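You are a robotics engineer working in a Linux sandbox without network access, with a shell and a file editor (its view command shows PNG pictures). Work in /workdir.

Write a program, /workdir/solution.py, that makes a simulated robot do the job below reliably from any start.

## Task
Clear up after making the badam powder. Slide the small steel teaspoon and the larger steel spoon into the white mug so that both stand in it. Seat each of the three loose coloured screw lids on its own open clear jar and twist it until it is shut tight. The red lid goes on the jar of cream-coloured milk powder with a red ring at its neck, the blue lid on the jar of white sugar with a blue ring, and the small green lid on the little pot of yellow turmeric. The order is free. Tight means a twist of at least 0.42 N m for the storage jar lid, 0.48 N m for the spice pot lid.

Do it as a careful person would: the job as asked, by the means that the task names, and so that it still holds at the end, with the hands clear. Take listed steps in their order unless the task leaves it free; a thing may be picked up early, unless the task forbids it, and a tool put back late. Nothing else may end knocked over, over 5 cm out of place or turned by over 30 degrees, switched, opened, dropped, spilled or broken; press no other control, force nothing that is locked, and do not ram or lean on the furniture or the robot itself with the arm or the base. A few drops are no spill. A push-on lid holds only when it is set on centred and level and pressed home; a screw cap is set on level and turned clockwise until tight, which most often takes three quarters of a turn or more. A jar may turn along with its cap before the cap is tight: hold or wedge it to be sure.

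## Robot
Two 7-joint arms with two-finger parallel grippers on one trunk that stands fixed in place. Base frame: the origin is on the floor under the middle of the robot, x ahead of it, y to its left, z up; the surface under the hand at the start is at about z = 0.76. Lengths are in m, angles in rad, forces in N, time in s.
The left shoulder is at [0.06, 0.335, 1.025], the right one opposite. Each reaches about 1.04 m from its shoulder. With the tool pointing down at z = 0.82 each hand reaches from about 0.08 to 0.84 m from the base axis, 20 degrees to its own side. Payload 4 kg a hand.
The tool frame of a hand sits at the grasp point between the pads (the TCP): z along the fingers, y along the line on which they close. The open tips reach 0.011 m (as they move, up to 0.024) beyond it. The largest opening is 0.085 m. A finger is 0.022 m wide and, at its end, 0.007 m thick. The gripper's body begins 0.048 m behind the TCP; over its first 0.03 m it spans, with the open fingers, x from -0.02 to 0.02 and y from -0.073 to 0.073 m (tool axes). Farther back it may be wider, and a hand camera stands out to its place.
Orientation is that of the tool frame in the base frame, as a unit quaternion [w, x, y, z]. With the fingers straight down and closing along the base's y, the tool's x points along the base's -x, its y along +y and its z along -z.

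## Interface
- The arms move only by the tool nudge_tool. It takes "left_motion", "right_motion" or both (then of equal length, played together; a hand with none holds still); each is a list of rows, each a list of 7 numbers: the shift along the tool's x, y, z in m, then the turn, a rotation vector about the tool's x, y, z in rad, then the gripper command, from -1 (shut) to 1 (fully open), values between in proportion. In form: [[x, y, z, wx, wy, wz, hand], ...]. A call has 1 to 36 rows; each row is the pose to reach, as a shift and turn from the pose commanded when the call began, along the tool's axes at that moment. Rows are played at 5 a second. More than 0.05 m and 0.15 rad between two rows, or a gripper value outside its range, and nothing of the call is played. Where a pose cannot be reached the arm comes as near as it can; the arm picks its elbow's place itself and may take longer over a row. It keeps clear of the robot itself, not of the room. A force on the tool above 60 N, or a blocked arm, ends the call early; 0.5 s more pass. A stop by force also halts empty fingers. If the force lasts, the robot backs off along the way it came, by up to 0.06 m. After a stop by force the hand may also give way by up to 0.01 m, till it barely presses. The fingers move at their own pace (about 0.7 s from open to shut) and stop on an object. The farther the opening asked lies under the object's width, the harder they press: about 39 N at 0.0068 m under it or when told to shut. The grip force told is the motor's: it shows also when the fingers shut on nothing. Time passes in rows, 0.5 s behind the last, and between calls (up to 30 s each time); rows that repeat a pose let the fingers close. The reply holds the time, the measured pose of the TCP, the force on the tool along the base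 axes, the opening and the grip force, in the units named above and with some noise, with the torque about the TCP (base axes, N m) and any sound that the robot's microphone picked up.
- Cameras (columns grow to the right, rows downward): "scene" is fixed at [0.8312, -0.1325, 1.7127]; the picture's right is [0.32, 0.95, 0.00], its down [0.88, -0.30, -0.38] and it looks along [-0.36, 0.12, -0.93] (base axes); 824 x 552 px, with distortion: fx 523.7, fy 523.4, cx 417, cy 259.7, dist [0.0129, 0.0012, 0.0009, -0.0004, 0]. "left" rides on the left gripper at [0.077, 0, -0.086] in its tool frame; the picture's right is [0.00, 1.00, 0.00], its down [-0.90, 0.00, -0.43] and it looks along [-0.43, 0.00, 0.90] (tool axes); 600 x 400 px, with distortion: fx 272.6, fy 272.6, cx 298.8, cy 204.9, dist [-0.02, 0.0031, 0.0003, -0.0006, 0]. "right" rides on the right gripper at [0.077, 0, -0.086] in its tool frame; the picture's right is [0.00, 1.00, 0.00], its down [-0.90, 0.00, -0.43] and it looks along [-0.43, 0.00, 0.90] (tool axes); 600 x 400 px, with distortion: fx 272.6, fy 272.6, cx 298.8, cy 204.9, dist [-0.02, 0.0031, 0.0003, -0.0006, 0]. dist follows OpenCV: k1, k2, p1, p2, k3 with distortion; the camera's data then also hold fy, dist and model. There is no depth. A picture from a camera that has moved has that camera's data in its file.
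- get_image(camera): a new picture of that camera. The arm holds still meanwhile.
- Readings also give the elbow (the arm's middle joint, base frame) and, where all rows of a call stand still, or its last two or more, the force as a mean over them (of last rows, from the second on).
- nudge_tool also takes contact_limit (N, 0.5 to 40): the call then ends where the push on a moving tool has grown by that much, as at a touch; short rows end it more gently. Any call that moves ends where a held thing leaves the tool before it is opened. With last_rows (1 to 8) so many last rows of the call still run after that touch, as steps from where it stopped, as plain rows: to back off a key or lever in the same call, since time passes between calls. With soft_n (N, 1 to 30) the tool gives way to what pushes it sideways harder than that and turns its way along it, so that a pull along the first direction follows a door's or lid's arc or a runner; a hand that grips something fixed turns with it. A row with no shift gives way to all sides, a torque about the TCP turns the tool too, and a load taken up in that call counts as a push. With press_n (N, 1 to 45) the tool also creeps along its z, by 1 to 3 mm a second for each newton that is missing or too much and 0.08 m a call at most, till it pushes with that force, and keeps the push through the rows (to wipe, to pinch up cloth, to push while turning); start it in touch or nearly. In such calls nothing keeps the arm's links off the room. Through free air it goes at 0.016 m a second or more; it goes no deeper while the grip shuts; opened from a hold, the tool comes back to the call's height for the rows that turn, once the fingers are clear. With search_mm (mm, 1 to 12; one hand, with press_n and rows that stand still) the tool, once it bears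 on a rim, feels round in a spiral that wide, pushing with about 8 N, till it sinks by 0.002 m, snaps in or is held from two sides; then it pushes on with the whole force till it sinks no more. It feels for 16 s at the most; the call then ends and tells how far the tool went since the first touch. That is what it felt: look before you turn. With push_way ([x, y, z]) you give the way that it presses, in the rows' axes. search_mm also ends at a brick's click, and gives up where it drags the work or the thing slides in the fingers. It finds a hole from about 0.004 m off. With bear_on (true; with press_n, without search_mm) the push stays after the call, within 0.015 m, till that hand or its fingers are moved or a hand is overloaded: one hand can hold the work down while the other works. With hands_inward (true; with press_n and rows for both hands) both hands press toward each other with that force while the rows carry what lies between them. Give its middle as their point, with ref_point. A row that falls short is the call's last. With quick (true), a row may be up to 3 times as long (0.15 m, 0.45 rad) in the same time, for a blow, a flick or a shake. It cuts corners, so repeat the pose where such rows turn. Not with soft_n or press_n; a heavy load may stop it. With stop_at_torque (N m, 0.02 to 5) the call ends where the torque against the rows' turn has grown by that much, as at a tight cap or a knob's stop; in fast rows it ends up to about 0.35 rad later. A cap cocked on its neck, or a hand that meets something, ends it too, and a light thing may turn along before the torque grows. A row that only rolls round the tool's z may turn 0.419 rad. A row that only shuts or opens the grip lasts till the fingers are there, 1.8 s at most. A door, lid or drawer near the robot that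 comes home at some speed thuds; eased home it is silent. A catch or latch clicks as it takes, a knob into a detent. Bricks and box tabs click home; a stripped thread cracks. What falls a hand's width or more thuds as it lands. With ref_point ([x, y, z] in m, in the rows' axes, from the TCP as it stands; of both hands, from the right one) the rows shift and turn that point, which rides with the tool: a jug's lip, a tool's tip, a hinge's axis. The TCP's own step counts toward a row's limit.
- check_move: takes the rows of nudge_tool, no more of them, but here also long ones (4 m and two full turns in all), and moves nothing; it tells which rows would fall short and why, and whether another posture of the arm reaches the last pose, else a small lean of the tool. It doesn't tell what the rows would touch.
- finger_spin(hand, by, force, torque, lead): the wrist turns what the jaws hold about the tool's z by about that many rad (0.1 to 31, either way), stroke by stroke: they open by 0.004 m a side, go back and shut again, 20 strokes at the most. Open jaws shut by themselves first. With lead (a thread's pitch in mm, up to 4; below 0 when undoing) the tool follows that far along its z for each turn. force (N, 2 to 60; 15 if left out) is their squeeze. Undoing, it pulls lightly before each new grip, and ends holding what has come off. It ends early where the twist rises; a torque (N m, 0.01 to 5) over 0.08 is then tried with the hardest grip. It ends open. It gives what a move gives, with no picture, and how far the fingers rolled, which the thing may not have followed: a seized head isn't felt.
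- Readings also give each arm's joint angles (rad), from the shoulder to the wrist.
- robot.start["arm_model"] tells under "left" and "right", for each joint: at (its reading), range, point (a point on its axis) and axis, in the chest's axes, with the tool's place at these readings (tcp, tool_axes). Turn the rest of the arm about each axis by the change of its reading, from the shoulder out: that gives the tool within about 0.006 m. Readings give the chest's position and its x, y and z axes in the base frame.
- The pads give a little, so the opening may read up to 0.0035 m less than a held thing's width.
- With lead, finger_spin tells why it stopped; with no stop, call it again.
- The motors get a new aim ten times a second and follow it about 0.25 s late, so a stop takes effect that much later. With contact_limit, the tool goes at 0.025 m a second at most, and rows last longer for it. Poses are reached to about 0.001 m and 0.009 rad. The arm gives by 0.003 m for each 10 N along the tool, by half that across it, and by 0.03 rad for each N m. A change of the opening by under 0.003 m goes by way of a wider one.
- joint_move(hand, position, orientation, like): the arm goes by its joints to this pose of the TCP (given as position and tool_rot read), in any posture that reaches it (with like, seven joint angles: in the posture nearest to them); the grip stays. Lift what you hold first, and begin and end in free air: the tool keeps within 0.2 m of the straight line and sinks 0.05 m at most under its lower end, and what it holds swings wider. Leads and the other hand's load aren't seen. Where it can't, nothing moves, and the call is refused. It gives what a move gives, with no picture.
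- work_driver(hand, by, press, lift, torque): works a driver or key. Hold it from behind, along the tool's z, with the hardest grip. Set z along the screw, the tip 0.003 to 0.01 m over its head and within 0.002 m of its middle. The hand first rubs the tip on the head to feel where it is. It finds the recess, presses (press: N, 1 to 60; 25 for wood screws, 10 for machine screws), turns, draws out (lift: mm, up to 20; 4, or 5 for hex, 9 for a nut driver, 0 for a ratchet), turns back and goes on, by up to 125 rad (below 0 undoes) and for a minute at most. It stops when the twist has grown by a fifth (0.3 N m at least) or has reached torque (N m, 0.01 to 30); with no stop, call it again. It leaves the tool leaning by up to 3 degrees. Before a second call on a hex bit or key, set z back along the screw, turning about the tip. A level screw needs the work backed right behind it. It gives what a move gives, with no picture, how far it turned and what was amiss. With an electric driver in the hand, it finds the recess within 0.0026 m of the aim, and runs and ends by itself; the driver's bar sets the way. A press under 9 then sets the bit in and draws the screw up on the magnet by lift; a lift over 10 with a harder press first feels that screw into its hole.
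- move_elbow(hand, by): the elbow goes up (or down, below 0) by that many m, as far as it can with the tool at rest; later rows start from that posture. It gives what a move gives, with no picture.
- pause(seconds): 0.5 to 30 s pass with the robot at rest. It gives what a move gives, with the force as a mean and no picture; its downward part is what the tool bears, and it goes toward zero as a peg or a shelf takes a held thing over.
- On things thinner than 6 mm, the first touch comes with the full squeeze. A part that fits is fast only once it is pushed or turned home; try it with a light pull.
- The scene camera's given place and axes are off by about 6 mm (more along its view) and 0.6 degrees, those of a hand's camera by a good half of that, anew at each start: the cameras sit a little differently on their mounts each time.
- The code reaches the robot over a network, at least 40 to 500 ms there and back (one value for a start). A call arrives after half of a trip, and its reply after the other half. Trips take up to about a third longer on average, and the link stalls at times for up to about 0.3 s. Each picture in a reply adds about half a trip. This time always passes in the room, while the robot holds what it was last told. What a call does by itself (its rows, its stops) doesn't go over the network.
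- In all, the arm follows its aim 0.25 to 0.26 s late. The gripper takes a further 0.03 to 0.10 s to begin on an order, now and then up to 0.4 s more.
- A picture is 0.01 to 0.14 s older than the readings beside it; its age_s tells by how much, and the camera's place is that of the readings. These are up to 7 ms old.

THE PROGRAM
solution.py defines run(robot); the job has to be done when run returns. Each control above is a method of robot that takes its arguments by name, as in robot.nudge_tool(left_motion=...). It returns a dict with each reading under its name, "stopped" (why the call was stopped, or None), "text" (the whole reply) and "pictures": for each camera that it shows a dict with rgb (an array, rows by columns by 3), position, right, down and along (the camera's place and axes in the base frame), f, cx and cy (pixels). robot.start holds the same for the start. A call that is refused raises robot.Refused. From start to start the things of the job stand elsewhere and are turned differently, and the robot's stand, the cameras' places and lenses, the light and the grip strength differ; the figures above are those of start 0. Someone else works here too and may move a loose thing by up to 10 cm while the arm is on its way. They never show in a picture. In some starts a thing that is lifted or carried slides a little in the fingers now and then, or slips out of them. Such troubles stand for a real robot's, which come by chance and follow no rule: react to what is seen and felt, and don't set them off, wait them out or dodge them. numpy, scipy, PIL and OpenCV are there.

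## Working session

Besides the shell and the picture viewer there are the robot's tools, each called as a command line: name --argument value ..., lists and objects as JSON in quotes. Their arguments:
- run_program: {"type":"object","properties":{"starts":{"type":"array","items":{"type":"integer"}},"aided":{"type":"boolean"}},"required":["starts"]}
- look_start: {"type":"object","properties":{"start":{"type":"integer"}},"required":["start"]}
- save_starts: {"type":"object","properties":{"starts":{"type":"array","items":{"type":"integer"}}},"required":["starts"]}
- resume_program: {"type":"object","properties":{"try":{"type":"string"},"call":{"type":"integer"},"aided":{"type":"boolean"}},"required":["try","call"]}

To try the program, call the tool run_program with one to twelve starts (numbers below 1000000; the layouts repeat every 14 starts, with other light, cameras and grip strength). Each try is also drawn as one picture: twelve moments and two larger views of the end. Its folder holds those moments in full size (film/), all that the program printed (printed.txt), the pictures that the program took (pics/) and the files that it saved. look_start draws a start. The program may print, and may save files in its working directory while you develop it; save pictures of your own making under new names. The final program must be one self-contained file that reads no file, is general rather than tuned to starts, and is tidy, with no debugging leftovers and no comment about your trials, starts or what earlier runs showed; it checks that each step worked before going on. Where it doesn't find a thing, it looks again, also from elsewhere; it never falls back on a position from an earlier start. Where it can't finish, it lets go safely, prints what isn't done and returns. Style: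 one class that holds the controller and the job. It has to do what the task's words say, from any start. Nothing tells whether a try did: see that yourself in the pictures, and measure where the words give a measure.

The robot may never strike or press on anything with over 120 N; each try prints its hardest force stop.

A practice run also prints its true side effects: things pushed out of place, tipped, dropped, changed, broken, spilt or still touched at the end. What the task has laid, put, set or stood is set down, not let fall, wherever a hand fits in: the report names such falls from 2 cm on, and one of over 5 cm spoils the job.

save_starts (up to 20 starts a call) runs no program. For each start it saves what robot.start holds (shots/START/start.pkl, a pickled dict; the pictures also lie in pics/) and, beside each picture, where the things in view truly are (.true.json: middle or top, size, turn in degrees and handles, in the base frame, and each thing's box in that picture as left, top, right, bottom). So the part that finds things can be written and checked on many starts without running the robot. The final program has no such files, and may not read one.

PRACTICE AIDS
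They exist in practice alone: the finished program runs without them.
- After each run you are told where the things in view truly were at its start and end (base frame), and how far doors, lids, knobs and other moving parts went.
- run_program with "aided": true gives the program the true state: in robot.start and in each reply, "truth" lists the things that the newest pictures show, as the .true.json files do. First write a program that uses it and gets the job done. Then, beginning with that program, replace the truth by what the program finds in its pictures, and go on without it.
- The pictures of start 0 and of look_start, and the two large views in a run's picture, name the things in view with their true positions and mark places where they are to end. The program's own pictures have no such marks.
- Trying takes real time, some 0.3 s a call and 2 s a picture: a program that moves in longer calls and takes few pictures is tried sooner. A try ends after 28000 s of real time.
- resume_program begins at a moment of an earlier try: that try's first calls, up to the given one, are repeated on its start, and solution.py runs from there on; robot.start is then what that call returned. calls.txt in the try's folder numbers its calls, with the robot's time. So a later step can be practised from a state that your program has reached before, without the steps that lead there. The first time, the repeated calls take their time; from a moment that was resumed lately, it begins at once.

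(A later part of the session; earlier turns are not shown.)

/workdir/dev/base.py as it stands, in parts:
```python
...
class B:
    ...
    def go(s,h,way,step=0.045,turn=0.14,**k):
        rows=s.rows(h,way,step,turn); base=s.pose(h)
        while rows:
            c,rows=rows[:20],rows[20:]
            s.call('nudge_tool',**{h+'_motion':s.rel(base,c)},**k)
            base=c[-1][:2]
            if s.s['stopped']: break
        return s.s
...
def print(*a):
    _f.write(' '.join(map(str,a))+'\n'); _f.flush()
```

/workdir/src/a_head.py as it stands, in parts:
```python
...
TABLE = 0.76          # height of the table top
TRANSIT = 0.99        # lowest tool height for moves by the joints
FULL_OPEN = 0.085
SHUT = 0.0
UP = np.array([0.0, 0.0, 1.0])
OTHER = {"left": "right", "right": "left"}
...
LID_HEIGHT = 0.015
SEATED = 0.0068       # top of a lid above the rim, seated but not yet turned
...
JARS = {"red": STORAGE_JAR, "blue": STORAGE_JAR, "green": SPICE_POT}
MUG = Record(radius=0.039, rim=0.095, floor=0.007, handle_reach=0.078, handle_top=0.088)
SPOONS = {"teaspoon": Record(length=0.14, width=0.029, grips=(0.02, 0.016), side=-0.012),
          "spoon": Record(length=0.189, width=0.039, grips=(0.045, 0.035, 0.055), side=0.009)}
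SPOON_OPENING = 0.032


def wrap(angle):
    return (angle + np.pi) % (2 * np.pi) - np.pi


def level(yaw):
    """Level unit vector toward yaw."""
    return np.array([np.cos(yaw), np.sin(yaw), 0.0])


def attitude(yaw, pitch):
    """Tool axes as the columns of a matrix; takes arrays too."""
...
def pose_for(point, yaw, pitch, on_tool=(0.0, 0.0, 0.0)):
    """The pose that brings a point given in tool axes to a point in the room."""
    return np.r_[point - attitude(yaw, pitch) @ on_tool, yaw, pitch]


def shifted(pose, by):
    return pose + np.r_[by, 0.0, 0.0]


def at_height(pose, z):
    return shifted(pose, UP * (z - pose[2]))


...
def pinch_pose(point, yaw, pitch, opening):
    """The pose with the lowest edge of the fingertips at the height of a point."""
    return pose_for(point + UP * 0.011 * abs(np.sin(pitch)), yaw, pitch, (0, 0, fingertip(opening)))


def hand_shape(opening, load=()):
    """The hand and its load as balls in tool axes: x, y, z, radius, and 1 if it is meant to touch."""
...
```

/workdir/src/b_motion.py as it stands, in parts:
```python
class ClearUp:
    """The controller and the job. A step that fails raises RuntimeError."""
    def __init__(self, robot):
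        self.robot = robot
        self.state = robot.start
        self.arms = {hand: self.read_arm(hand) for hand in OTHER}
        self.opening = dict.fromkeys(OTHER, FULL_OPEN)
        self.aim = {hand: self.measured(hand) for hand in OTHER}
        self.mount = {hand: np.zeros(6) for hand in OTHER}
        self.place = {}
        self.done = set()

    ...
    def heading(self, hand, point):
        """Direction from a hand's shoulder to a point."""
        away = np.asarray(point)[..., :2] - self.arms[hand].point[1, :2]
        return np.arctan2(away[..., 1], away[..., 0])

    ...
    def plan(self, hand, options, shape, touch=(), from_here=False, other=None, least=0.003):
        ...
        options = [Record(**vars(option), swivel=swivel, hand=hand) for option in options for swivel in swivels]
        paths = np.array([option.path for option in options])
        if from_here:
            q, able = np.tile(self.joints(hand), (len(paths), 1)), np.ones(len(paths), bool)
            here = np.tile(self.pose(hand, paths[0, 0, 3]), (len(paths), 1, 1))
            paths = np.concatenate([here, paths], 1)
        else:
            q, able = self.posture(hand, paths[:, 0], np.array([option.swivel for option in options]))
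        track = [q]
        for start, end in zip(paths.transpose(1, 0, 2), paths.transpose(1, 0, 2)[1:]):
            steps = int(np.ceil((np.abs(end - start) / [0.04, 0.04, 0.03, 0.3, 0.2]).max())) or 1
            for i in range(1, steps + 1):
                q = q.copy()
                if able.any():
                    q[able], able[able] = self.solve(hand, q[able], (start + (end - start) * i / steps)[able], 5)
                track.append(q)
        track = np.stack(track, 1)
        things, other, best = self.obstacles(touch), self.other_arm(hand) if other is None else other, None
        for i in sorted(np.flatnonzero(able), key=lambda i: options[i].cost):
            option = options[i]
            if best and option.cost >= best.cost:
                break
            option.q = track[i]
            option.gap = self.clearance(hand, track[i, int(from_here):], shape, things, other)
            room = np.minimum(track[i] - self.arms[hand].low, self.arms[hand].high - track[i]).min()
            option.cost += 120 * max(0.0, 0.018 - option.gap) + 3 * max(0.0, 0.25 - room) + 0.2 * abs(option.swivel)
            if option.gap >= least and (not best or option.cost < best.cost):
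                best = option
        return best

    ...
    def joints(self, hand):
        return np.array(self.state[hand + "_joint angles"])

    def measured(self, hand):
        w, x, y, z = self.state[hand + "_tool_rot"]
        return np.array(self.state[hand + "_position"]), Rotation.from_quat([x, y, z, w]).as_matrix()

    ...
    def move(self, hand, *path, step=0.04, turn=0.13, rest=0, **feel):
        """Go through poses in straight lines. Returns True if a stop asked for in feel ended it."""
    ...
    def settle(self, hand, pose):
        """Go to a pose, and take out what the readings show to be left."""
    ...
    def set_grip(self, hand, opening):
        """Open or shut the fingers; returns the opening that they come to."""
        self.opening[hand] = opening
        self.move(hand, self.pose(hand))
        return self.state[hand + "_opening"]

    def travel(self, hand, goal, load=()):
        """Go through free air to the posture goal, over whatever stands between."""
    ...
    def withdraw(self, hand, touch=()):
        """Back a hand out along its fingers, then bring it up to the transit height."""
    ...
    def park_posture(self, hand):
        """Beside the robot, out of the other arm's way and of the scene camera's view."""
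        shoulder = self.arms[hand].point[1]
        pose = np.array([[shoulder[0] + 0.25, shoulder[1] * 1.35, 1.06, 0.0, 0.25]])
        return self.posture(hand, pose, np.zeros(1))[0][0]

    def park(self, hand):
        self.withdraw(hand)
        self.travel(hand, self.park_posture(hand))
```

```bash
cd /workdir && python3 - <<'E'
a=open('src/a_head.py').read()
a=a.replace("FULL_OPEN = 0.085\n","CARRY = 0.163         # height of a carried lid's top above the table\nFULL_OPEN = 0.085\n")
a=a.replace("SPOON_OPENING = 0.032\n","SPOON_OPENING = 0.032\nMOVED = 0.012         # a thing found this far from where it was planned for needs a new plan\n")
open('src/a_head.py','w').write(a)
b=open('src/b_motion.py').read()
b=b.replace("""        track = [q]
""","""        track, marks = [q], [0]
""").replace("""                track.append(q)
""","""                track.append(q)
            marks.append(len(track) - 1)
""").replace("            option.q = track[i]\n","            option.q, option.marks = track[i], marks\n")
open('src/b_motion.py','w').write(b)
E
cat > src/d_job.py <<'E'
    # ------------------------------------------------------------- any thing

    def still_there(self, hand, name):
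        """Look at a thing from a hand; False if it lies too far off for the plan that is in hand."""
        before = self.place[name]
        self.find(hand, name)
        change = self.place[name] - before
        return np.linalg.norm(change[:2]) < MOVED and np.all(np.abs(wrap(change[2:])) < 0.15)

    def reach_for(self, name, make_plan, hover):
        """Bring an open hand to hover over a thing, planning anew whenever the thing has moved."""
        for _ in range(5):
            plan = make_plan(name)
            if not plan:
                raise RuntimeError(f"no way was found to handle the {name}")
            self.park(OTHER[plan.hand])
            self.withdraw(plan.hand)
            self.opening[plan.hand] = FULL_OPEN
            self.travel(plan.hand, plan.q[0])
            self.move(plan.hand, at_height(plan.path[0], (plan.path[0][2] + plan.path[1][2] + hover) / 2), rest=1)
            if self.still_there(plan.hand, name):
                self.move(plan.hand, shifted(plan.path[1], UP * hover), step=0.03, rest=1)
                if self.still_there(plan.hand, name):
                    return plan
        raise RuntimeError(f"the {name} does not stay in place")

    def holds(self, hand, thinnest):
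        return self.state[hand + "_opening"] > thinnest and self.state[hand + "_grasp_force"] > 5

    def put_back(self, hand):
        """Set what a hand still holds down where it was taken from, and let go."""
        load = self.load.pop(hand, None)
        if load and self.holds(hand, load.thinnest):
            here = self.pose(hand, load.taken[3])
            if here[2] < load.lifted[2]:
                self.move(hand, at_height(here, load.lifted[2]), step=0.02)
            if load.posture is not None:
                self.travel(hand, load.posture, load.balls)
            self.move(hand, load.lifted, shifted(load.taken, UP * 0.03), step=0.03)
            self.move(hand, shifted(load.taken, -UP * 0.004), contact_limit=3)
            self.set_grip(hand, load.opening)
        elif self.opening[hand] == SHUT:
            self.set_grip(hand, load.opening if load else FULL_OPEN)

    # ------------------------------------------------------------------ lids

    @staticmethod
    def lid_on_tool(jar, pitch):
        """Where the middle of a lid's top lies, in tool axes, when it is gripped at a pitch."""
        grip = pinch_pose(UP * 0.0015, 0.0, pitch, 2 * jar.lid_radius)
        return (UP * LID_HEIGHT - grip[:3]) @ attitude(0.0, pitch)

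    def seat_point(self, colour):
        """The middle of a lid's top when it sits on its jar."""
        return np.r_[self.place[colour + " jar"], TABLE + JARS[colour].rim + SEATED]

    def plan_capping(self, hand, colour, pitches, holding=False):
        """How a hand fetches a lid, shows its jar to the camera, seats it and turns one stroke.

        A far jar takes a leaning hand and shorter strokes.
        """
        jar, seat = JARS[colour], self.seat_point(colour)
        options = []
        for pitch, sweep, middle in itertools.product(pitches, (2.7, 1.8, 1.3), (0.0, -0.5, 0.5)):
            on_tool = self.lid_on_tool(jar, pitch)
            yaw = self.heading(hand, seat) + middle + sweep / 2
            aside = np.r_[(seat - (0.045 + jar.lid_radius) * level(yaw))[:2], TABLE + CARRY]
            view = pose_for(aside, yaw, pitch, on_tool)
            stroke = [pose_for(seat, yaw - sweep * share, pitch, on_tool) for share in (0, 0.5, 1)]
            capping = [view, shifted(stroke[0], UP * 0.025), *stroke, shifted(stroke[-1], UP * 0.02)]
            for pick_turn in (0.0,) if holding else (0.0, -0.6, 0.6, -1.2, 1.2, -1.9, -2.6):
                fetch = []
                if not holding:
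                    lid = np.r_[self.place[colour + " lid"], TABLE + LID_HEIGHT]
                    grip = pose_for(lid, yaw + pick_turn, pitch, on_tool)
                    fetch = [at_height(grip, TRANSIT), grip, at_height(grip, view[2])]
                cost = 4 * pitch + 0.5 * (2.7 - sweep) + 0.4 * abs(middle) + 0.15 * abs(pick_turn)
                options.append(Record(cost=cost, path=fetch + capping, view=view, yaw=yaw, pitch=pitch, sweep=sweep))
        plan = self.plan(hand, options, hand_shape(jar.lid_opening), [colour + " lid", colour + " jar"], holding)
        if plan:
            plan.hold = self.plan_hold(colour, plan)
        return plan if plan and plan.hold else None

    def plan_hold(self, colour, capping):
        """How the free hand comes in from the side and pinches the jar under the capping hand."""
        jar, hand = JARS[colour], OTHER[capping.hand]
        axis = np.r_[self.place[colour + " jar"], TABLE + jar.hold_height]
        options = []
        for swing, steep, dip in itertools.product((0, -0.15, 0.15, -0.3, 0.3, -0.5, 0.5, -0.7, 0.7),
                                                   (0.0, 0.25), (0.0, 0.1)):
            yaw, pitch = self.heading(hand, axis) + swing, jar.hold_pitch - dip
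            legs = [(0.15, TRANSIT - axis[2], 0.95 - steep), (0.115, 0.075, 1.15 - steep),
                    (0.075, 0.012, pitch - 0.1 - steep / 2), (0.045, 0.0, pitch), (jar.hold_short, 0.0, pitch)]
            path = [np.r_[axis - short * level(yaw) + rise * UP, yaw, lean] for short, rise, lean in legs]
            options.append(Record(cost=1.5 * abs(swing) + steep + 4 * dip, path=path))
        stroke = capping.q[capping.marks[-4]:capping.marks[-2] + 1]
        capper = self.balls(capping.hand, stroke, hand_shape(2 * jar.lid_radius))
        return self.plan(hand, options, hand_shape(FULL_OPEN), [colour + " jar", colour + " lid"], other=capper)

    def plan_lid(self, name):
        """The better hand's plan for a lid, with an upright hand if either can do it so."""
        colour = name.split()[0]
        for pitches in ((0.0,), (0.1, 0.2), (0.3, 0.4, 0.5)):
            plans = [plan for plan in (self.plan_capping(hand, colour, pitches) for hand in OTHER) if plan]
            if plans:
                return min(plans, key=lambda plan: plan.cost + plan.hold.cost)
        return None

    def take_lid(self, colour):
        jar, name = JARS[colour], colour + " lid"
        plan = self.reach_for(name, self.plan_lid, hover=0.045)
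        hand = plan.hand
        top = np.r_[self.place[name], TABLE + LID_HEIGHT]
        grip = pose_for(top, plan.path[1][3], plan.pitch, self.lid_on_tool(jar, plan.pitch))
        self.opening[hand] = jar.lid_opening
        self.settle(hand, shifted(grip, UP * 0.022))
        self.move(hand, grip, contact_limit=4)
        if self.measured(hand)[0][2] > grip[2] + 0.004:
            raise RuntimeError(f"the fingers landed on the {name}")
        lifted = at_height(grip, plan.view[2])
        self.load[hand] = Record(taken=grip, lifted=lifted, opening=jar.lid_opening, posture=None,
                                 thinnest=2 * jar.lid_radius - 0.008)
        self.set_grip(hand, SHUT)
        if not self.holds(hand, self.load[hand].thinnest):
            raise RuntimeError(f"the fingers missed the {name}")
        del self.place[name]
        self.move(hand, shifted(grip, UP * 0.01), lifted, step=0.025)
        return plan

    def seat_lid(self, colour, plan):
        """Set the held lid level on its jar's neck. Returns the plan, the tool's pitch and the lid in tool axes."""
        hand = plan.hand
        for _ in range(5):
            self.move(hand, at_height(self.pose(hand), plan.view[2]), step=0.025)
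            self.move(hand, plan.view, step=0.03, rest=2)
            if not self.holds(hand, self.load[hand].thinnest):
                raise RuntimeError(f"the {colour} lid has left the fingers")
            if not self.still_there(hand, colour + " jar"):
                plan = self.plan_capping(hand, colour, (plan.pitch,), holding=True)
                if not plan:
                    raise RuntimeError(f"the {colour} jar has moved out of this hand's reach")
                continue
            on_tool, pitch = self.find_held_lid(hand, colour, plan.pitch)
            seat = self.seat_point(colour)
            self.move(hand, at_height(pose_for(seat, plan.yaw, pitch, on_tool), plan.path[-5][2]), step=0.02)
            for _ in range(4):
                pose = pose_for(seat, plan.yaw, pitch, on_tool)
                self.settle(hand, shifted(pose, UP * 0.012))
                if not self.move(hand, shifted(pose, -UP * 0.005), contact_limit=3):
                    break
                self.move(hand, self.pose(hand), rest=2, **self.pressing(hand, 6))
                position, axes = self.measured(hand)
                top = position + axes @ on_tool
                if top[2] < seat[2] + 0.0035:
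                    self.place[colour + " jar"] = top[:2]
                    return plan, pitch, on_tool
                # The lid bears on the rim, and the tilting torque points to the side where it does.
                toward = np.cross(UP, self.state[hand + "_wrist_torque"])
                seat = seat + 0.0012 * toward / (np.linalg.norm(toward) + 1e-9)
                self.move(hand, shifted(self.pose(hand), UP * 0.005))
        raise RuntimeError(f"the {colour} lid does not seat on its jar")

    def pressing(self, hand, force):
        """Arguments of a move that keeps a push straight down."""
        return dict(press_n=force, push_way=(-UP @ self.aim[hand][1]).tolist())

    def hold_jar(self, colour, plan):
        hold = self.plan_hold(colour, plan) or plan.hold
        hand, jar = hold.hand, JARS[colour]
        self.opening[hand] = FULL_OPEN
        self.travel(hand, hold.q[0])
        self.move(hand, *hold.path[:3], step=0.03)
        self.settle(hand, hold.path[3])
        self.move(hand, hold.path[4], contact_limit=4)
        self.set_grip(hand, SHUT)
        if not self.holds(hand, 2 * jar.radius - 0.02):
            raise RuntimeError(f"the fingers missed the {colour} jar")

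    def twist(self, hand):
        """The torque with which a hand turns clockwise, seen from above."""
        return self.state[hand + "_wrist_torque"][2]

    def screw_lid(self, colour, plan, pitch, on_tool):
        """Turn the seated lid clockwise, stroke by stroke, until the twist says that it is tight."""
        hand, jar = plan.hand, JARS[colour]
        turned, snug, steps = 0.0, False, 0
        yaw, end = plan.yaw, plan.yaw - plan.sweep
        while turned < 4 * np.pi and steps < 24:
            position, axes = self.aim[hand]
            top = position + axes @ on_tool
            if yaw < end + 0.04:
                yaw, pitch, on_tool = plan.yaw, plan.pitch, self.lid_on_tool(jar, plan.pitch)
                self.regrip_lid(hand, jar, [pose_for(top, a, pitch, on_tool) for a in np.linspace(end, yaw, 7)])
                continue
            if snug:
                more = np.clip((jar.twist - self.twist(hand)) / 2.4, 0.025, 0.12)
                self.move(hand, pose_for(top, yaw - more, pitch, on_tool), turn=0.045, rest=2)
                steps += 1
            else:
                arc = [pose_for(top, a, pitch, on_tool) for a in np.arange(end, yaw - 0.01, 0.1)[::-1]]
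                snug = self.move(hand, *arc, stop_at_torque=0.2, **self.pressing(hand, 5))
            now = self.pose(hand, yaw - 1)[3]
            turned, yaw = turned + yaw - now, now
            if snug and self.twist(hand) >= jar.twist:
                return turned
        raise RuntimeError(f"the {colour} lid does not come tight")

    def regrip_lid(self, hand, jar, arc):
        """Let go of a lid, turn back over it along an arc of grip poses, and take it again."""
        self.set_grip(hand, jar.lid_opening)
        self.move(hand, *[shifted(pose, UP * 0.018) for pose in arc], turn=0.145)
        self.settle(hand, shifted(arc[-1], UP * 0.018))
        self.move(hand, arc[-1], contact_limit=4)
        self.set_grip(hand, SHUT)
        if not self.holds(hand, 2 * jar.lid_radius - 0.008) or self.measured(hand)[0][2] > arc[-1][2] + 0.004:
            raise RuntimeError("the fingers did not get hold of the lid again")

    def close_jar(self, colour):
        jar = JARS[colour]
        plan, pitch, on_tool = self.seat_lid(colour, self.take_lid(colour))
        hand, holder = plan.hand, OTHER[plan.hand]
        self.hold_jar(colour, plan)
        del self.load[hand]
        self.screw_lid(colour, plan, pitch, on_tool)
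        self.done.add(colour)
        self.set_grip(hand, jar.lid_opening)
        self.set_grip(holder, FULL_OPEN)
        for arm in (holder, hand):
            self.withdraw(arm, [colour + " jar"])

    # ---------------------------------------------------------------- spoons

    def spoon_grip(self, name, along, lean, askew):
        """The pose that pinches a spoon's handle on the table, the camera on the side of the handle's end."""
        x, y, yaw = self.place[name]
        point = np.array([x, y, TABLE]) + (along - SPOONS[name].length / 2) * level(yaw)
        return pinch_pose(point, yaw + np.pi + askew, lean, SPOON_OPENING)

    @staticmethod
    def spoon_on_tool(name, along, lean):
        """The tip of a held spoon in tool axes, and balls that cover the spoon."""
        spoon = SPOONS[name]
        line = np.array([[along - spoon.length * share, 0, 0.011] for share in (1, 0.85, 0.7, 0.35, 0)])
        line = (line - pinch_pose(np.zeros(3), 0.0, lean, SPOON_OPENING)[:3]) @ attitude(0.0, lean)
        return line[0], np.c_[line, [0.008, spoon.width / 2, 0.01, 0.008, 0.008]]

    def standing_path(self, name, tip, yaw, pitch):
        """Poses that show the mug to the camera and bring a spoon's tip over its mouth and to its floor."""
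        middle, side = np.r_[self.place["mug"], TABLE], SPOONS[name].side * level(yaw + np.pi / 2)
        points = [middle - 0.15 * level(yaw) + UP * CARRY, middle + side / 2 + UP * CARRY,
                  middle + side / 2 + UP * (MUG.rim + 0.015), middle + side - 0.014 * level(yaw) + UP * MUG.floor]
        return [pose_for(point, yaw, pitch, tip) for point in points]

    def plan_standing(self, hand, name, along, lean):
        tip, balls = self.spoon_on_tool(name, along, lean)
        options = []
        for swing, slant in itertools.product((0, -0.25, 0.25, -0.5, 0.5, -0.8, 0.8), (0.3, 0.18, 0.42)):
            yaw, pitch = self.heading(hand, self.place["mug"]) + swing, np.pi / 2 - slant + lean
            path = self.standing_path(name, tip, yaw, pitch)
            path.append(shifted(path[-1], -0.04 * attitude(yaw, pitch)[:, 2]))
            options.append(Record(cost=abs(swing) + 3 * abs(slant - 0.3), path=path, tip=tip, balls=balls))
        return self.plan(hand, options, hand_shape(0.02, balls), ["mug"])

    def plan_spoon(self, name):
        """A grip on a spoon, by either hand, with which it can also be stood in the mug."""
        best = None
        for lean, hand in itertools.product((0.0, -0.2, 0.2, -0.35, 0.35), OTHER):
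            if best and best.cost < 4 * abs(lean) + 0.8:
                break
            options = []
            for (rank, along), askew in itertools.product(enumerate(SPOONS[name].grips),
                                                          (0.0, -0.2, 0.2, -0.4, 0.4, -0.6, 0.6)):
                grip = self.spoon_grip(name, along, lean, askew)
                options.append(Record(cost=4 * abs(lean) + 0.4 * rank + 3 * abs(askew), along=along, lean=lean,
                                      askew=askew, path=[at_height(grip, TRANSIT + 0.02), grip]))
            plan = self.plan(hand, options, hand_shape(SPOON_OPENING), [name])
            standing = plan and self.plan_standing(hand, name, plan.along, lean)
            if standing:
                plan.cost += standing.cost
                best = plan if not best or plan.cost < best.cost else best
        return best

    def take_spoon(self, name):
        plan = self.reach_for(name, self.plan_spoon, hover=0.11)
        hand, grip = plan.hand, self.spoon_grip(name, plan.along, plan.lean, plan.askew)
        self.set_grip(hand, SPOON_OPENING)
        self.move(hand, shifted(grip, UP * 0.04), step=0.03)
        self.settle(hand, shifted(grip, UP * 0.018))
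        self.move(hand, shifted(grip, -UP * 0.008), contact_limit=2)
        if self.measured(hand)[0][2] > grip[2] + 0.003:
            raise RuntimeError(f"the fingers did not get down beside the {name}")
        self.load[hand] = Record(taken=grip, lifted=at_height(grip, plan.path[0][2]), opening=SPOON_OPENING,
                                 posture=None, thinnest=0.0015,
                                 balls=self.spoon_on_tool(name, plan.along, plan.lean)[1])
        self.set_grip(hand, SHUT)
        del self.place[name]
        self.move(hand, shifted(grip, UP * 0.015), step=0.006)
        if not self.holds(hand, self.load[hand].thinnest):
            raise RuntimeError(f"the fingers missed the {name}")
        self.move(hand, self.load[hand].lifted, step=0.03)
        self.load[hand].posture = self.joints(hand)
        return plan

    def stand_spoon(self, name):
        plan = self.take_spoon(name)
        hand, load = plan.hand, self.load[plan.hand]
        for _ in range(4):
            standing = self.plan_standing(hand, name, plan.along, plan.lean)
            if not standing:
                raise RuntimeError("this hand cannot reach into the mug")
            self.travel(hand, standing.q[0], load.balls)
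            if not self.holds(hand, load.thinnest):
                raise RuntimeError(f"the {name} has left the fingers")
            if not self.still_there(hand, "mug"):
                continue
            _, above, mouth, floor = self.standing_path(name, standing.tip, *standing.path[0][3:])
            self.move(hand, above, shifted(mouth, UP * 0.01), step=0.03, rest=1)
            self.move(hand, mouth, floor, shifted(floor, -UP * 0.012), contact_limit=2)
            if self.measured(hand)[0][2] < floor[2] + 0.025:
                break
            self.move(hand, mouth, above, step=0.02)
        else:
            raise RuntimeError(f"the {name} does not go into the mug")
        del self.load[hand]
        self.set_grip(hand, SPOON_OPENING)
        self.move(hand, self.pose(hand), rest=2)
        self.withdraw(hand, ["mug"])
        self.done.add(name)

    # --------------------------------------------------------- the whole job

    def let_go(self):
        """Put down or release whatever the hands hold, and bring them clear."""
        for step in (self.put_back, self.park):
            for hand in sorted(OTHER, key=lambda hand: -abs(self.pose(hand)[4])):
                try:
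                    step(hand)
                except RuntimeError as trouble:
                    print(f"While clearing the hands: {trouble}.")

    def work(self):
        jobs = ["red", "blue", "teaspoon", "spoon", "green"]
        self.let_go()
        self.survey()
        self.calibrate()
        for job in jobs * 4:
            if job in self.done:
                continue
            try:
                self.survey()
                (self.close_jar if job in JARS else self.stand_spoon)(job)
            except RuntimeError as trouble:
                print(f"Setback: {trouble}.")
            self.let_go()
        for job in jobs:
            if job not in self.done:
                print(f"Not done: the {job} lid is not tight." if job in JARS else f"Not done: the {job} is not in the mug.")


def run(robot):
    ClearUp(robot).work()
E
sed -i 's/        self.place = {}/        self.place = {}\n        self.load = {}/' src/b_motion.py
cat > src/c_see.py <<'E'
E
cat > dev/offline.py <<'E'
import sys,json,pickle,time,numpy as np
np.set_printoptions(precision=3,suppress=True,linewidth=170)
src=''.join(open('/workdir/src/'+f).read() for f in ['a_head.py','b_motion.py','c_see.py','d_job.py'])
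exec(compile(src,'sol','exec'))
def truth_places(things):
    P={}; J=sorted({tuple(t['centre'][:2]) for t in things if t['name']=='storage jar'},key=lambda p:p[1]); L=sorted({tuple(t['centre'][:2]) for t in things if t['name']=='storage jar lid'},key=lambda p:p[1])
    P['red jar'],P['blue jar']=np.array(J[0]),np.array(J[-1]); P['red lid'],P['blue lid']=np.array(L[0]),np.array(L[-1])
    for t in things:
        if t['name']=='spice pot': P['green jar']=np.array(t['centre'][:2])
        if t['name']=='spice pot lid': P['green lid']=np.array(t['centre'][:2])
        if t['name']=='mug' and 'top' in t: P['mug']=np.array(t['top'][:2])
        if t['name'] in SPOONS: P[t['name']]=np.r_[t['centre'][:2],np.radians(t['yaw'])]
    return P
class R:
    class Refused(Exception): pass
def make(s):
    r=R(); r.start=pickle.load(open(f'/workdir/shots/{s}/start.pkl','rb')); c=ClearUp(r); c.state=dict(c.state)
    c.place=truth_places(sum([json.load(open(f'/workdir/shots/{s}/pics/000_{k}.true.json'))['things'] for k in['scene','left','right']],[]))
    for h in OTHER: c.state[h+'_joint angles']=c.park_posture(h)
    return c
def trial(c,verbose=True):
    bad=[]
    for job in ["red","blue","teaspoon","spoon","green"]:
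        t=time.time()
        if job in JARS:
            p=c.plan_lid(job+' lid')
            if p:
                hy=wrap(p.hold.path[-1][3]-c.heading(p.hold.hand,p.hold.path[-1]))
                if verbose: print(f'  {job:8} {p.hand:5} cost {p.cost:.2f} gap {p.gap:.3f} pitch {p.pitch} sweep {p.sweep} sw {p.swivel} minj4 {p.q[:,3].min():.2f} | hold cost {p.hold.cost:.2f} gap {p.hold.gap:.3f} swing {hy:.2f} pitch {p.hold.path[-1][4]:.2f} {p.hold.path[0][4]:.2f} sw {p.hold.swivel} maxj4 {p.hold.q[:,3].max():.2f} j6 {p.hold.q[:,5].min():.2f} t {time.time()-t:.1f}')
                del c.place[job+' lid']; c.done.add(job)
        else:
            p=c.plan_spoon(job)
            if p:
                s=c.plan_standing(p.hand,job,p.along,p.lean)
                if verbose: print(f'  {job:8} {p.hand:5} cost {p.cost:.2f} gap {p.gap:.3f} along {p.along} lean {p.lean} askew {p.askew} j7 {p.q[-1,6]:.2f} | stand cost {s.cost:.2f} gap {s.gap:.3f} swing {s.path[0][3]-c.heading(p.hand,c.place["mug"]):.2f} pitch {s.path[0][4]:.2f} t {time.time()-t:.1f}')
                del c.place[job]; c.done.add(job)
        if not p:
            bad.append(job)
            if verbose: print('  ',job,'NO PLAN',round(time.time()-t,1))
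    return bad
if __name__=='__main__':
    for s in map(int,sys.argv[1:]):
        c=make(s); print(s,c.joints('left')); trial(c)
E
python3 dev/offline.py 0 1 2 3 4 5 6 7 8 9 10 11 12 13
```

```text
0 [-0.708 -0.222 -0.064  2.034 -0.18   1.134  0.705]
  red      right cost 0.46 gap 0.028 pitch 0.0 sweep 2.7 sw 0.0 minj4 0.40 | hold cost 1.26 gap 0.012 swing -0.31 pitch 1.47 0.95 sw 0.0 maxj4 2.21 j6 -0.80 t 1.7
  blue     left  cost 0.00 gap 0.036 pitch 0.0 sweep 2.7 sw 0.0 minj4 0.89 | hold cost 0.90 gap 0.011 swing 0.00 pitch 1.47 0.95 sw 0.0 maxj4 1.96 j6 -1.25 t 0.7
  teaspoon left  cost 2.00 gap 0.019 along 0.02 lean -0.2 askew 0.4 j7 -2.43 | stand cost 0.00 gap 0.031 swing 0.00 pitch 1.07 t 0.8
  spoon    left  cost 0.00 gap 0.020 along 0.045 lean 0.0 askew 0.0 j7 -0.61 | stand cost 0.00 gap 0.037 swing 0.00 pitch 1.27 t 0.2
  green    right cost 0.00 gap 0.044 pitch 0.0 sweep 2.7 sw 0.0 minj4 1.10 | hold cost 1.45 gap 0.006 swing 0.00 pitch 1.42 0.95 sw 0.0 maxj4 2.09 j6 -1.32 t 0.9
1 [-0.709 -0.222 -0.064  2.035 -0.18   1.134  0.705]
  red      left  cost 1.25 gap 0.022 pitch 0.2 sweep 1.8 sw 0.0 minj4 0.57 | hold cost 1.14 gap 0.009 swing 0.00 pitch 1.47 0.95 sw 0.0 maxj4 2.14 j6 -1.41 t 1.6
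  blue     left  cost 0.09 gap 0.034 pitch 0.0 sweep 2.7 sw 0.0 minj4 0.60 | hold cost 0.88 gap 0.011 swing 0.00 pitch 1.47 0.95 sw 0.0 maxj4 1.71 j6 -1.04 t 0.6
  teaspoon left  cost 0.61 gap 0.040 along 0.02 lean 0.0 askew 0.0 j7 0.82 | stand cost 0.61 gap 0.020 swing 0.25 pitch 1.15 t 0.3
  spoon    left  cost 0.25 gap 0.040 along 0.045 lean 0.0 askew 0.0 j7 1.52 | stand cost 0.25 gap 0.022 swing 0.25 pitch 1.27 t 0.2
  green    right cost 0.00 gap 0.044 pitch 0.0 sweep 2.7 sw 0.0 minj4 0.73 | hold cost 1.45 gap 0.006 swing 0.00 pitch 1.42 0.95 sw 0.0 maxj4 2.12 j6 -1.35 t 0.9
2 [-0.706 -0.22  -0.065  2.033 -0.18   1.133  0.702]
  red      right cost 0.00 gap 0.036 pitch 0.0 sweep 2.7 sw 0.0 minj4 0.94 | hold cost 1.48 gap 0.011 swing 0.00 pitch 1.47 0.70 sw 0.0 maxj4 2.32 j6 -1.69 t 1.3
  blue     left  cost 0.00 gap 0.036 pitch 0.0 sweep 2.7 sw 0.0 minj4 1.09 | hold cost 0.79 gap 0.012 swing 0.00 pitch 1.47 0.95 sw 0.0 maxj4 2.20 j6 -1.47 t 0.6
  teaspoon left  cost 0.09 gap 0.040 along 0.02 lean 0.0 askew 0.0 j7 2.60 | stand cost 0.09 gap 0.017 swing 0.00 pitch 1.27 t 0.2
  spoon    left  cost 0.00 gap 0.033 along 0.045 lean 0.0 askew 0.0 j7 0.05 | stand cost 0.00 gap 0.037 swing 0.00 pitch 1.27 t 0.2
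   green NO PLAN 3.8
3 [-0.709 -0.232 -0.063  2.04  -0.181  1.138  0.707]
  red      right cost 0.00 gap 0.036 pitch 0.0 sweep 2.7 sw 0.0 minj4 0.79 | hold cost 1.74 gap 0.011 swing 0.00 pitch 1.47 0.70 sw 0.0 maxj4 2.40 j6 -1.79 t 1.3
  blue     left  cost 0.00 gap 0.036 pitch 0.0 sweep 2.7 sw 0.0 minj4 1.15 | hold cost 0.82 gap 0.011 swing 0.00 pitch 1.47 0.95 sw 0.0 maxj4 2.09 j6 -1.36 t 0.6
  teaspoon left  cost 0.09 gap 0.036 along 0.02 lean 0.0 askew 0.0 j7 -1.11 | stand cost 0.09 gap 0.017 swing 0.00 pitch 1.27 t 0.2
  spoon    left  cost 0.38 gap 0.040 along 0.045 lean 0.0 askew 0.0 j7 -1.34 | stand cost 0.00 gap 0.037 swing 0.00 pitch 1.27 t 0.2
  green    right cost 0.00 gap 0.039 pitch 0.0 sweep 2.7 sw 0.0 minj4 1.31 | hold cost 1.73 gap 0.006 swing 0.00 pitch 1.42 0.70 sw 0.0 maxj4 2.19 j6 -1.54 t 0.9
4 [-0.71  -0.227 -0.063  2.038 -0.181  1.136  0.708]
  red      right cost 0.47 gap 0.022 pitch 0.0 sweep 2.7 sw 0.0 minj4 0.39 | hold cost 1.26 gap 0.012 swing -0.31 pitch 1.47 0.95 sw 0.0 maxj4 2.21 j6 -0.81 t 1.6
  blue     left  cost 0.00 gap 0.036 pitch 0.0 sweep 2.7 sw 0.0 minj4 0.89 | hold cost 0.90 gap 0.011 swing 0.00 pitch 1.47 0.95 sw 0.0 maxj4 1.96 j6 -1.25 t 0.6
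  teaspoon left  cost 0.09 gap 0.040 along 0.02 lean 0.0 askew 0.0 j7 0.21 | stand cost 0.09 gap 0.017 swing 0.00 pitch 1.27 t 0.2
  spoon    left  cost 0.02 gap 0.040 along 0.045 lean 0.0 askew 0.0 j7 2.71 | stand cost 0.00 gap 0.037 swing 0.00 pitch 1.27 t 0.2
  green    right cost 0.00 gap 0.028 pitch 0.0 sweep 2.7 sw 0.0 minj4 1.25 | hold cost 1.67 gap 0.006 swing 0.00 pitch 1.42 0.95 sw 0.0 maxj4 2.25 j6 -1.48 t 0.7
5 [-0.71  -0.224 -0.064  2.035 -0.181  1.135  0.706]
  red      right cost 0.46 gap 0.036 pitch 0.0 sweep 2.7 sw 0.0 minj4 0.40 | hold cost 1.26 gap 0.012 swing -0.31 pitch 1.47 0.95 sw 0.0 maxj4 2.21 j6 -0.81 t 1.5
  blue     left  cost 0.00 gap 0.036 pitch 0.0 sweep 2.7 sw 0.0 minj4 0.89 | hold cost 0.90 gap 0.011 swing 0.00 pitch 1.47 0.95 sw 0.0 maxj4 1.96 j6 -1.25 t 0.6
  teaspoon left  cost 0.09 gap 0.030 along 0.02 lean 0.0 askew 0.0 j7 -0.61 | stand cost 0.09 gap 0.017 swing 0.00 pitch 1.27 t 0.2
  spoon    left  cost 1.80 gap 0.020 along 0.045 lean 0.0 askew -0.6 j7 0.38 | stand cost 0.00 gap 0.037 swing 0.00 pitch 1.27 t 0.8
  green    right cost 0.20 gap 0.044 pitch 0.0 sweep 2.7 sw 0.0 minj4 0.48 | hold cost 1.68 gap 0.006 swing 0.15 pitch 1.42 0.95 sw 0.0 maxj4 1.82 j6 -0.94 t 0.9
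6 [-0.71  -0.225 -0.064  2.036 -0.181  1.135  0.707]
  red      right cost 0.00 gap 0.036 pitch 0.0 sweep 2.7 sw 0.0 minj4 0.79 | hold cost 1.75 gap 0.011 swing 0.00 pitch 1.47 0.70 sw 0.0 maxj4 2.40 j6 -1.79 t 1.6
  blue     left  cost 0.00 gap 0.023 pitch 0.0 sweep 2.7 sw 0.0 minj4 1.15 | hold cost 0.82 gap 0.011 swing 0.00 pitch 1.47 0.95 sw 0.0 maxj4 2.09 j6 -1.36 t 0.6
  teaspoon left  cost 0.09 gap 0.040 along 0.02 lean 0.0 askew 0.0 j7 0.35 | stand cost 0.09 gap 0.017 swing 0.00 pitch 1.27 t 0.2
  spoon    left  cost 0.14 gap 0.040 along 0.045 lean 0.0 askew 0.0 j7 1.41 | stand cost 0.00 gap 0.037 swing 0.00 pitch 1.27 t 0.2
  green    right cost 0.00 gap 0.027 pitch 0.0 sweep 2.7 sw 0.0 minj4 1.45 | hold cost 1.78 gap 0.006 swing 0.00 pitch 1.42 0.70 sw 0.0 maxj4 2.21 j6 -1.55 t 0.7
7 [-0.711 -0.227 -0.063  2.037 -0.181  1.136  0.708]
  red      left  cost 0.00 gap 0.036 pitch 0.0 sweep 2.7 sw 0.0 minj4 0.63 | hold cost 1.05 gap 0.011 swing 0.00 pitch 1.47 0.70 sw 0.0 maxj4 2.18 j6 -1.55 t 0.8
  blue     left  cost 0.00 gap 0.036 pitch 0.0 sweep 2.7 sw 0.0 minj4 0.94 | hold cost 0.90 gap 0.010 swing 0.00 pitch 1.47 0.95 sw 0.0 maxj4 1.85 j6 -1.15 t 0.6
  teaspoon left  cost 0.09 gap 0.040 along 0.02 lean 0.0 askew 0.0 j7 0.69 | stand cost 0.09 gap 0.017 swing 0.00 pitch 1.27 t 0.2
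  spoon    left  cost 0.24 gap 0.040 along 0.045 lean 0.0 askew 0.0 j7 2.65 | stand cost 0.00 gap 0.037 swing 0.00 pitch 1.27 t 0.2
  green    right cost 0.00 gap 0.044 pitch 0.0 sweep 2.7 sw 0.0 minj4 0.94 | hold cost 1.45 gap 0.006 swing 0.00 pitch 1.42 0.95 sw 0.0 maxj4 2.15 j6 -1.38 t 0.9
8 [-0.709 -0.224 -0.064  2.035 -0.181  1.134  0.706]
  red      right cost 0.00 gap 0.036 pitch 0.0 sweep 2.7 sw 0.0 minj4 0.79 | hold cost 1.75 gap 0.011 swing 0.00 pitch 1.47 0.70 sw 0.0 maxj4 2.40 j6 -1.79 t 1.6
  blue     left  cost 0.00 gap 0.036 pitch 0.0 sweep 2.7 sw 0.0 minj4 1.15 | hold cost 0.82 gap 0.011 swing 0.00 pitch 1.47 0.95 sw 0.0 maxj4 2.09 j6 -1.36 t 0.6
  teaspoon left  cost 0.36 gap 0.022 along 0.02 lean 0.0 askew 0.0 j7 -0.35 | stand cost 0.36 gap 0.020 swing 0.00 pitch 1.15 t 0.2
  spoon    left  cost 0.73 gap 0.040 along 0.045 lean 0.0 askew 0.0 j7 -2.78 | stand cost 0.00 gap 0.023 swing 0.00 pitch 1.27 t 0.2
  green    right cost 0.00 gap 0.027 pitch 0.0 sweep 2.7 sw 0.0 minj4 1.45 | hold cost 1.76 gap 0.006 swing 0.00 pitch 1.42 0.70 sw 0.0 maxj4 2.20 j6 -1.55 t 0.7
9 [-0.71  -0.224 -0.064  2.036 -0.181  1.134  0.706]
  red      right cost 0.00 gap 0.036 pitch 0.0 sweep 2.7 sw 0.0 minj4 0.63 | hold cost 1.06 gap 0.011 swing 0.00 pitch 1.47 0.70 sw 0.0 maxj4 2.18 j6 -1.55 t 0.8
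  blue     left  cost 0.00 gap 0.036 pitch 0.0 sweep 2.7 sw 0.0 minj4 0.82 | hold cost 0.87 gap 0.011 swing 0.00 pitch 1.47 0.95 sw 0.0 maxj4 2.07 j6 -1.34 t 0.6
  teaspoon left  cost 0.36 gap 0.040 along 0.02 lean 0.0 askew 0.0 j7 -2.39 | stand cost 0.36 gap 0.020 swing 0.00 pitch 1.15 t 0.2
  spoon    right cost 0.36 gap 0.040 along 0.045 lean 0.0 askew 0.0 j7 1.92 | stand cost 0.36 gap 0.020 swing 0.00 pitch 1.15 t 0.3
   green NO PLAN 3.3
10 [-0.71  -0.224 -0.064  2.036 -0.181  1.135  0.707]
  red      left  cost 0.00 gap 0.036 pitch 0.0 sweep 2.7 sw 0.0 minj4 0.63 | hold cost 1.05 gap 0.011 swing 0.00 pitch 1.47 0.70 sw 0.0 maxj4 2.18 j6 -1.55 t 0.8
  blue     left  cost 0.00 gap 0.036 pitch 0.0 sweep 2.7 sw 0.0 minj4 0.94 | hold cost 0.90 gap 0.010 swing 0.00 pitch 1.47 0.95 sw 0.0 maxj4 1.85 j6 -1.15 t 0.5
  teaspoon left  cost 0.33 gap 0.040 along 0.02 lean 0.0 askew 0.0 j7 2.69 | stand cost 0.09 gap 0.017 swing 0.00 pitch 1.27 t 0.2
  spoon    left  cost 0.00 gap 0.040 along 0.045 lean 0.0 askew 0.0 j7 2.55 | stand cost 0.00 gap 0.037 swing 0.00 pitch 1.27 t 0.2
  green    right cost 0.05 gap 0.044 pitch 0.0 sweep 2.7 sw 0.0 minj4 0.53 | hold cost 1.54 gap 0.005 swing 0.00 pitch 1.42 0.95 sw 0.0 maxj4 1.96 j6 -1.21 t 0.6
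11 [-0.71  -0.23  -0.063  2.039 -0.181  1.137  0.708]
  red      left  cost 0.00 gap 0.036 pitch 0.0 sweep 2.7 sw 0.0 minj4 0.79 | hold cost 1.73 gap 0.011 swing 0.00 pitch 1.47 0.70 sw 0.0 maxj4 2.40 j6 -1.79 t 1.1
  blue     right cost 2.30 gap 0.030 pitch 0.4 sweep 1.3 sw 0.0 minj4 0.57 | hold cost 2.62 gap 0.006 swing -0.72 pitch 1.47 0.95 sw 0.5 maxj4 2.06 j6 0.11 t 3.1
  teaspoon right cost 0.99 gap 0.040 along 0.02 lean 0.0 askew 0.0 j7 2.58 | stand cost 0.89 gap 0.017 swing 0.80 pitch 1.27 t 0.4
  spoon    right cost 0.64 gap 0.040 along 0.045 lean 0.0 askew 0.0 j7 -0.88 | stand cost 0.64 gap 0.015 swing 0.25 pitch 1.27 t 0.3
  green    right cost 0.00 gap 0.044 pitch 0.0 sweep 2.7 sw 0.0 minj4 0.92 | hold cost 2.00 gap 0.004 swing 0.15 pitch 1.42 0.95 sw 0.5 maxj4 1.99 j6 -1.09 t 0.7
12 [-0.708 -0.221 -0.065  2.034 -0.18   1.133  0.704]
  red      left  cost 1.25 gap 0.018 pitch 0.2 sweep 1.8 sw 0.0 minj4 0.57 | hold cost 1.14 gap 0.009 swing 0.00 pitch 1.47 0.95 sw 0.0 maxj4 2.14 j6 -1.41 t 1.2
  blue     left  cost 0.00 gap 0.036 pitch 0.0 sweep 2.7 sw 0.0 minj4 0.60 | hold cost 0.88 gap 0.011 swing 0.00 pitch 1.47 0.95 sw 0.0 maxj4 1.71 j6 -1.04 t 0.4
  teaspoon left  cost 0.61 gap 0.040 along 0.02 lean 0.0 askew 0.0 j7 1.02 | stand cost 0.61 gap 0.020 swing -0.25 pitch 1.15 t 0.2
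  spoon    left  cost 0.23 gap 0.040 along 0.045 lean 0.0 askew 0.0 j7 2.59 | stand cost 0.13 gap 0.017 swing 0.00 pitch 1.27 t 0.1
  green    right cost 1.76 gap 0.045 pitch 0.2 sweep 1.3 sw 0.0 minj4 0.46 | hold cost 1.45 gap 0.006 swing 0.00 pitch 1.42 0.95 sw 0.0 maxj4 1.79 j6 -1.05 t 1.1
13 [-0.71  -0.226 -0.063  2.036 -0.181  1.136  0.707]
  red      right cost 0.00 gap 0.036 pitch 0.0 sweep 2.7 sw 0.0 minj4 0.63 | hold cost 1.06 gap 0.011 swing 0.00 pitch 1.47 0.70 sw 0.0 maxj4 2.18 j6 -1.55 t 0.6
  blue     left  cost 0.00 gap 0.036 pitch 0.0 sweep 2.7 sw 0.0 minj4 0.82 | hold cost 0.87 gap 0.011 swing 0.00 pitch 1.47 0.95 sw 0.0 maxj4 2.07 j6 -1.34 t 0.4
  teaspoon left  cost 0.35 gap 0.040 along 0.02 lean 0.0 askew 0.0 j7 -2.68 | stand cost 0.09 gap 0.017 swing 0.00 pitch 1.27 t 0.2
  spoon    left  cost 0.00 gap 0.032 along 0.045 lean 0.0 askew 0.0 j7 -0.59 | stand cost 0.00 gap 0.037 swing 0.00 pitch 1.27 t 0.1
   green NO PLAN 2.3
```

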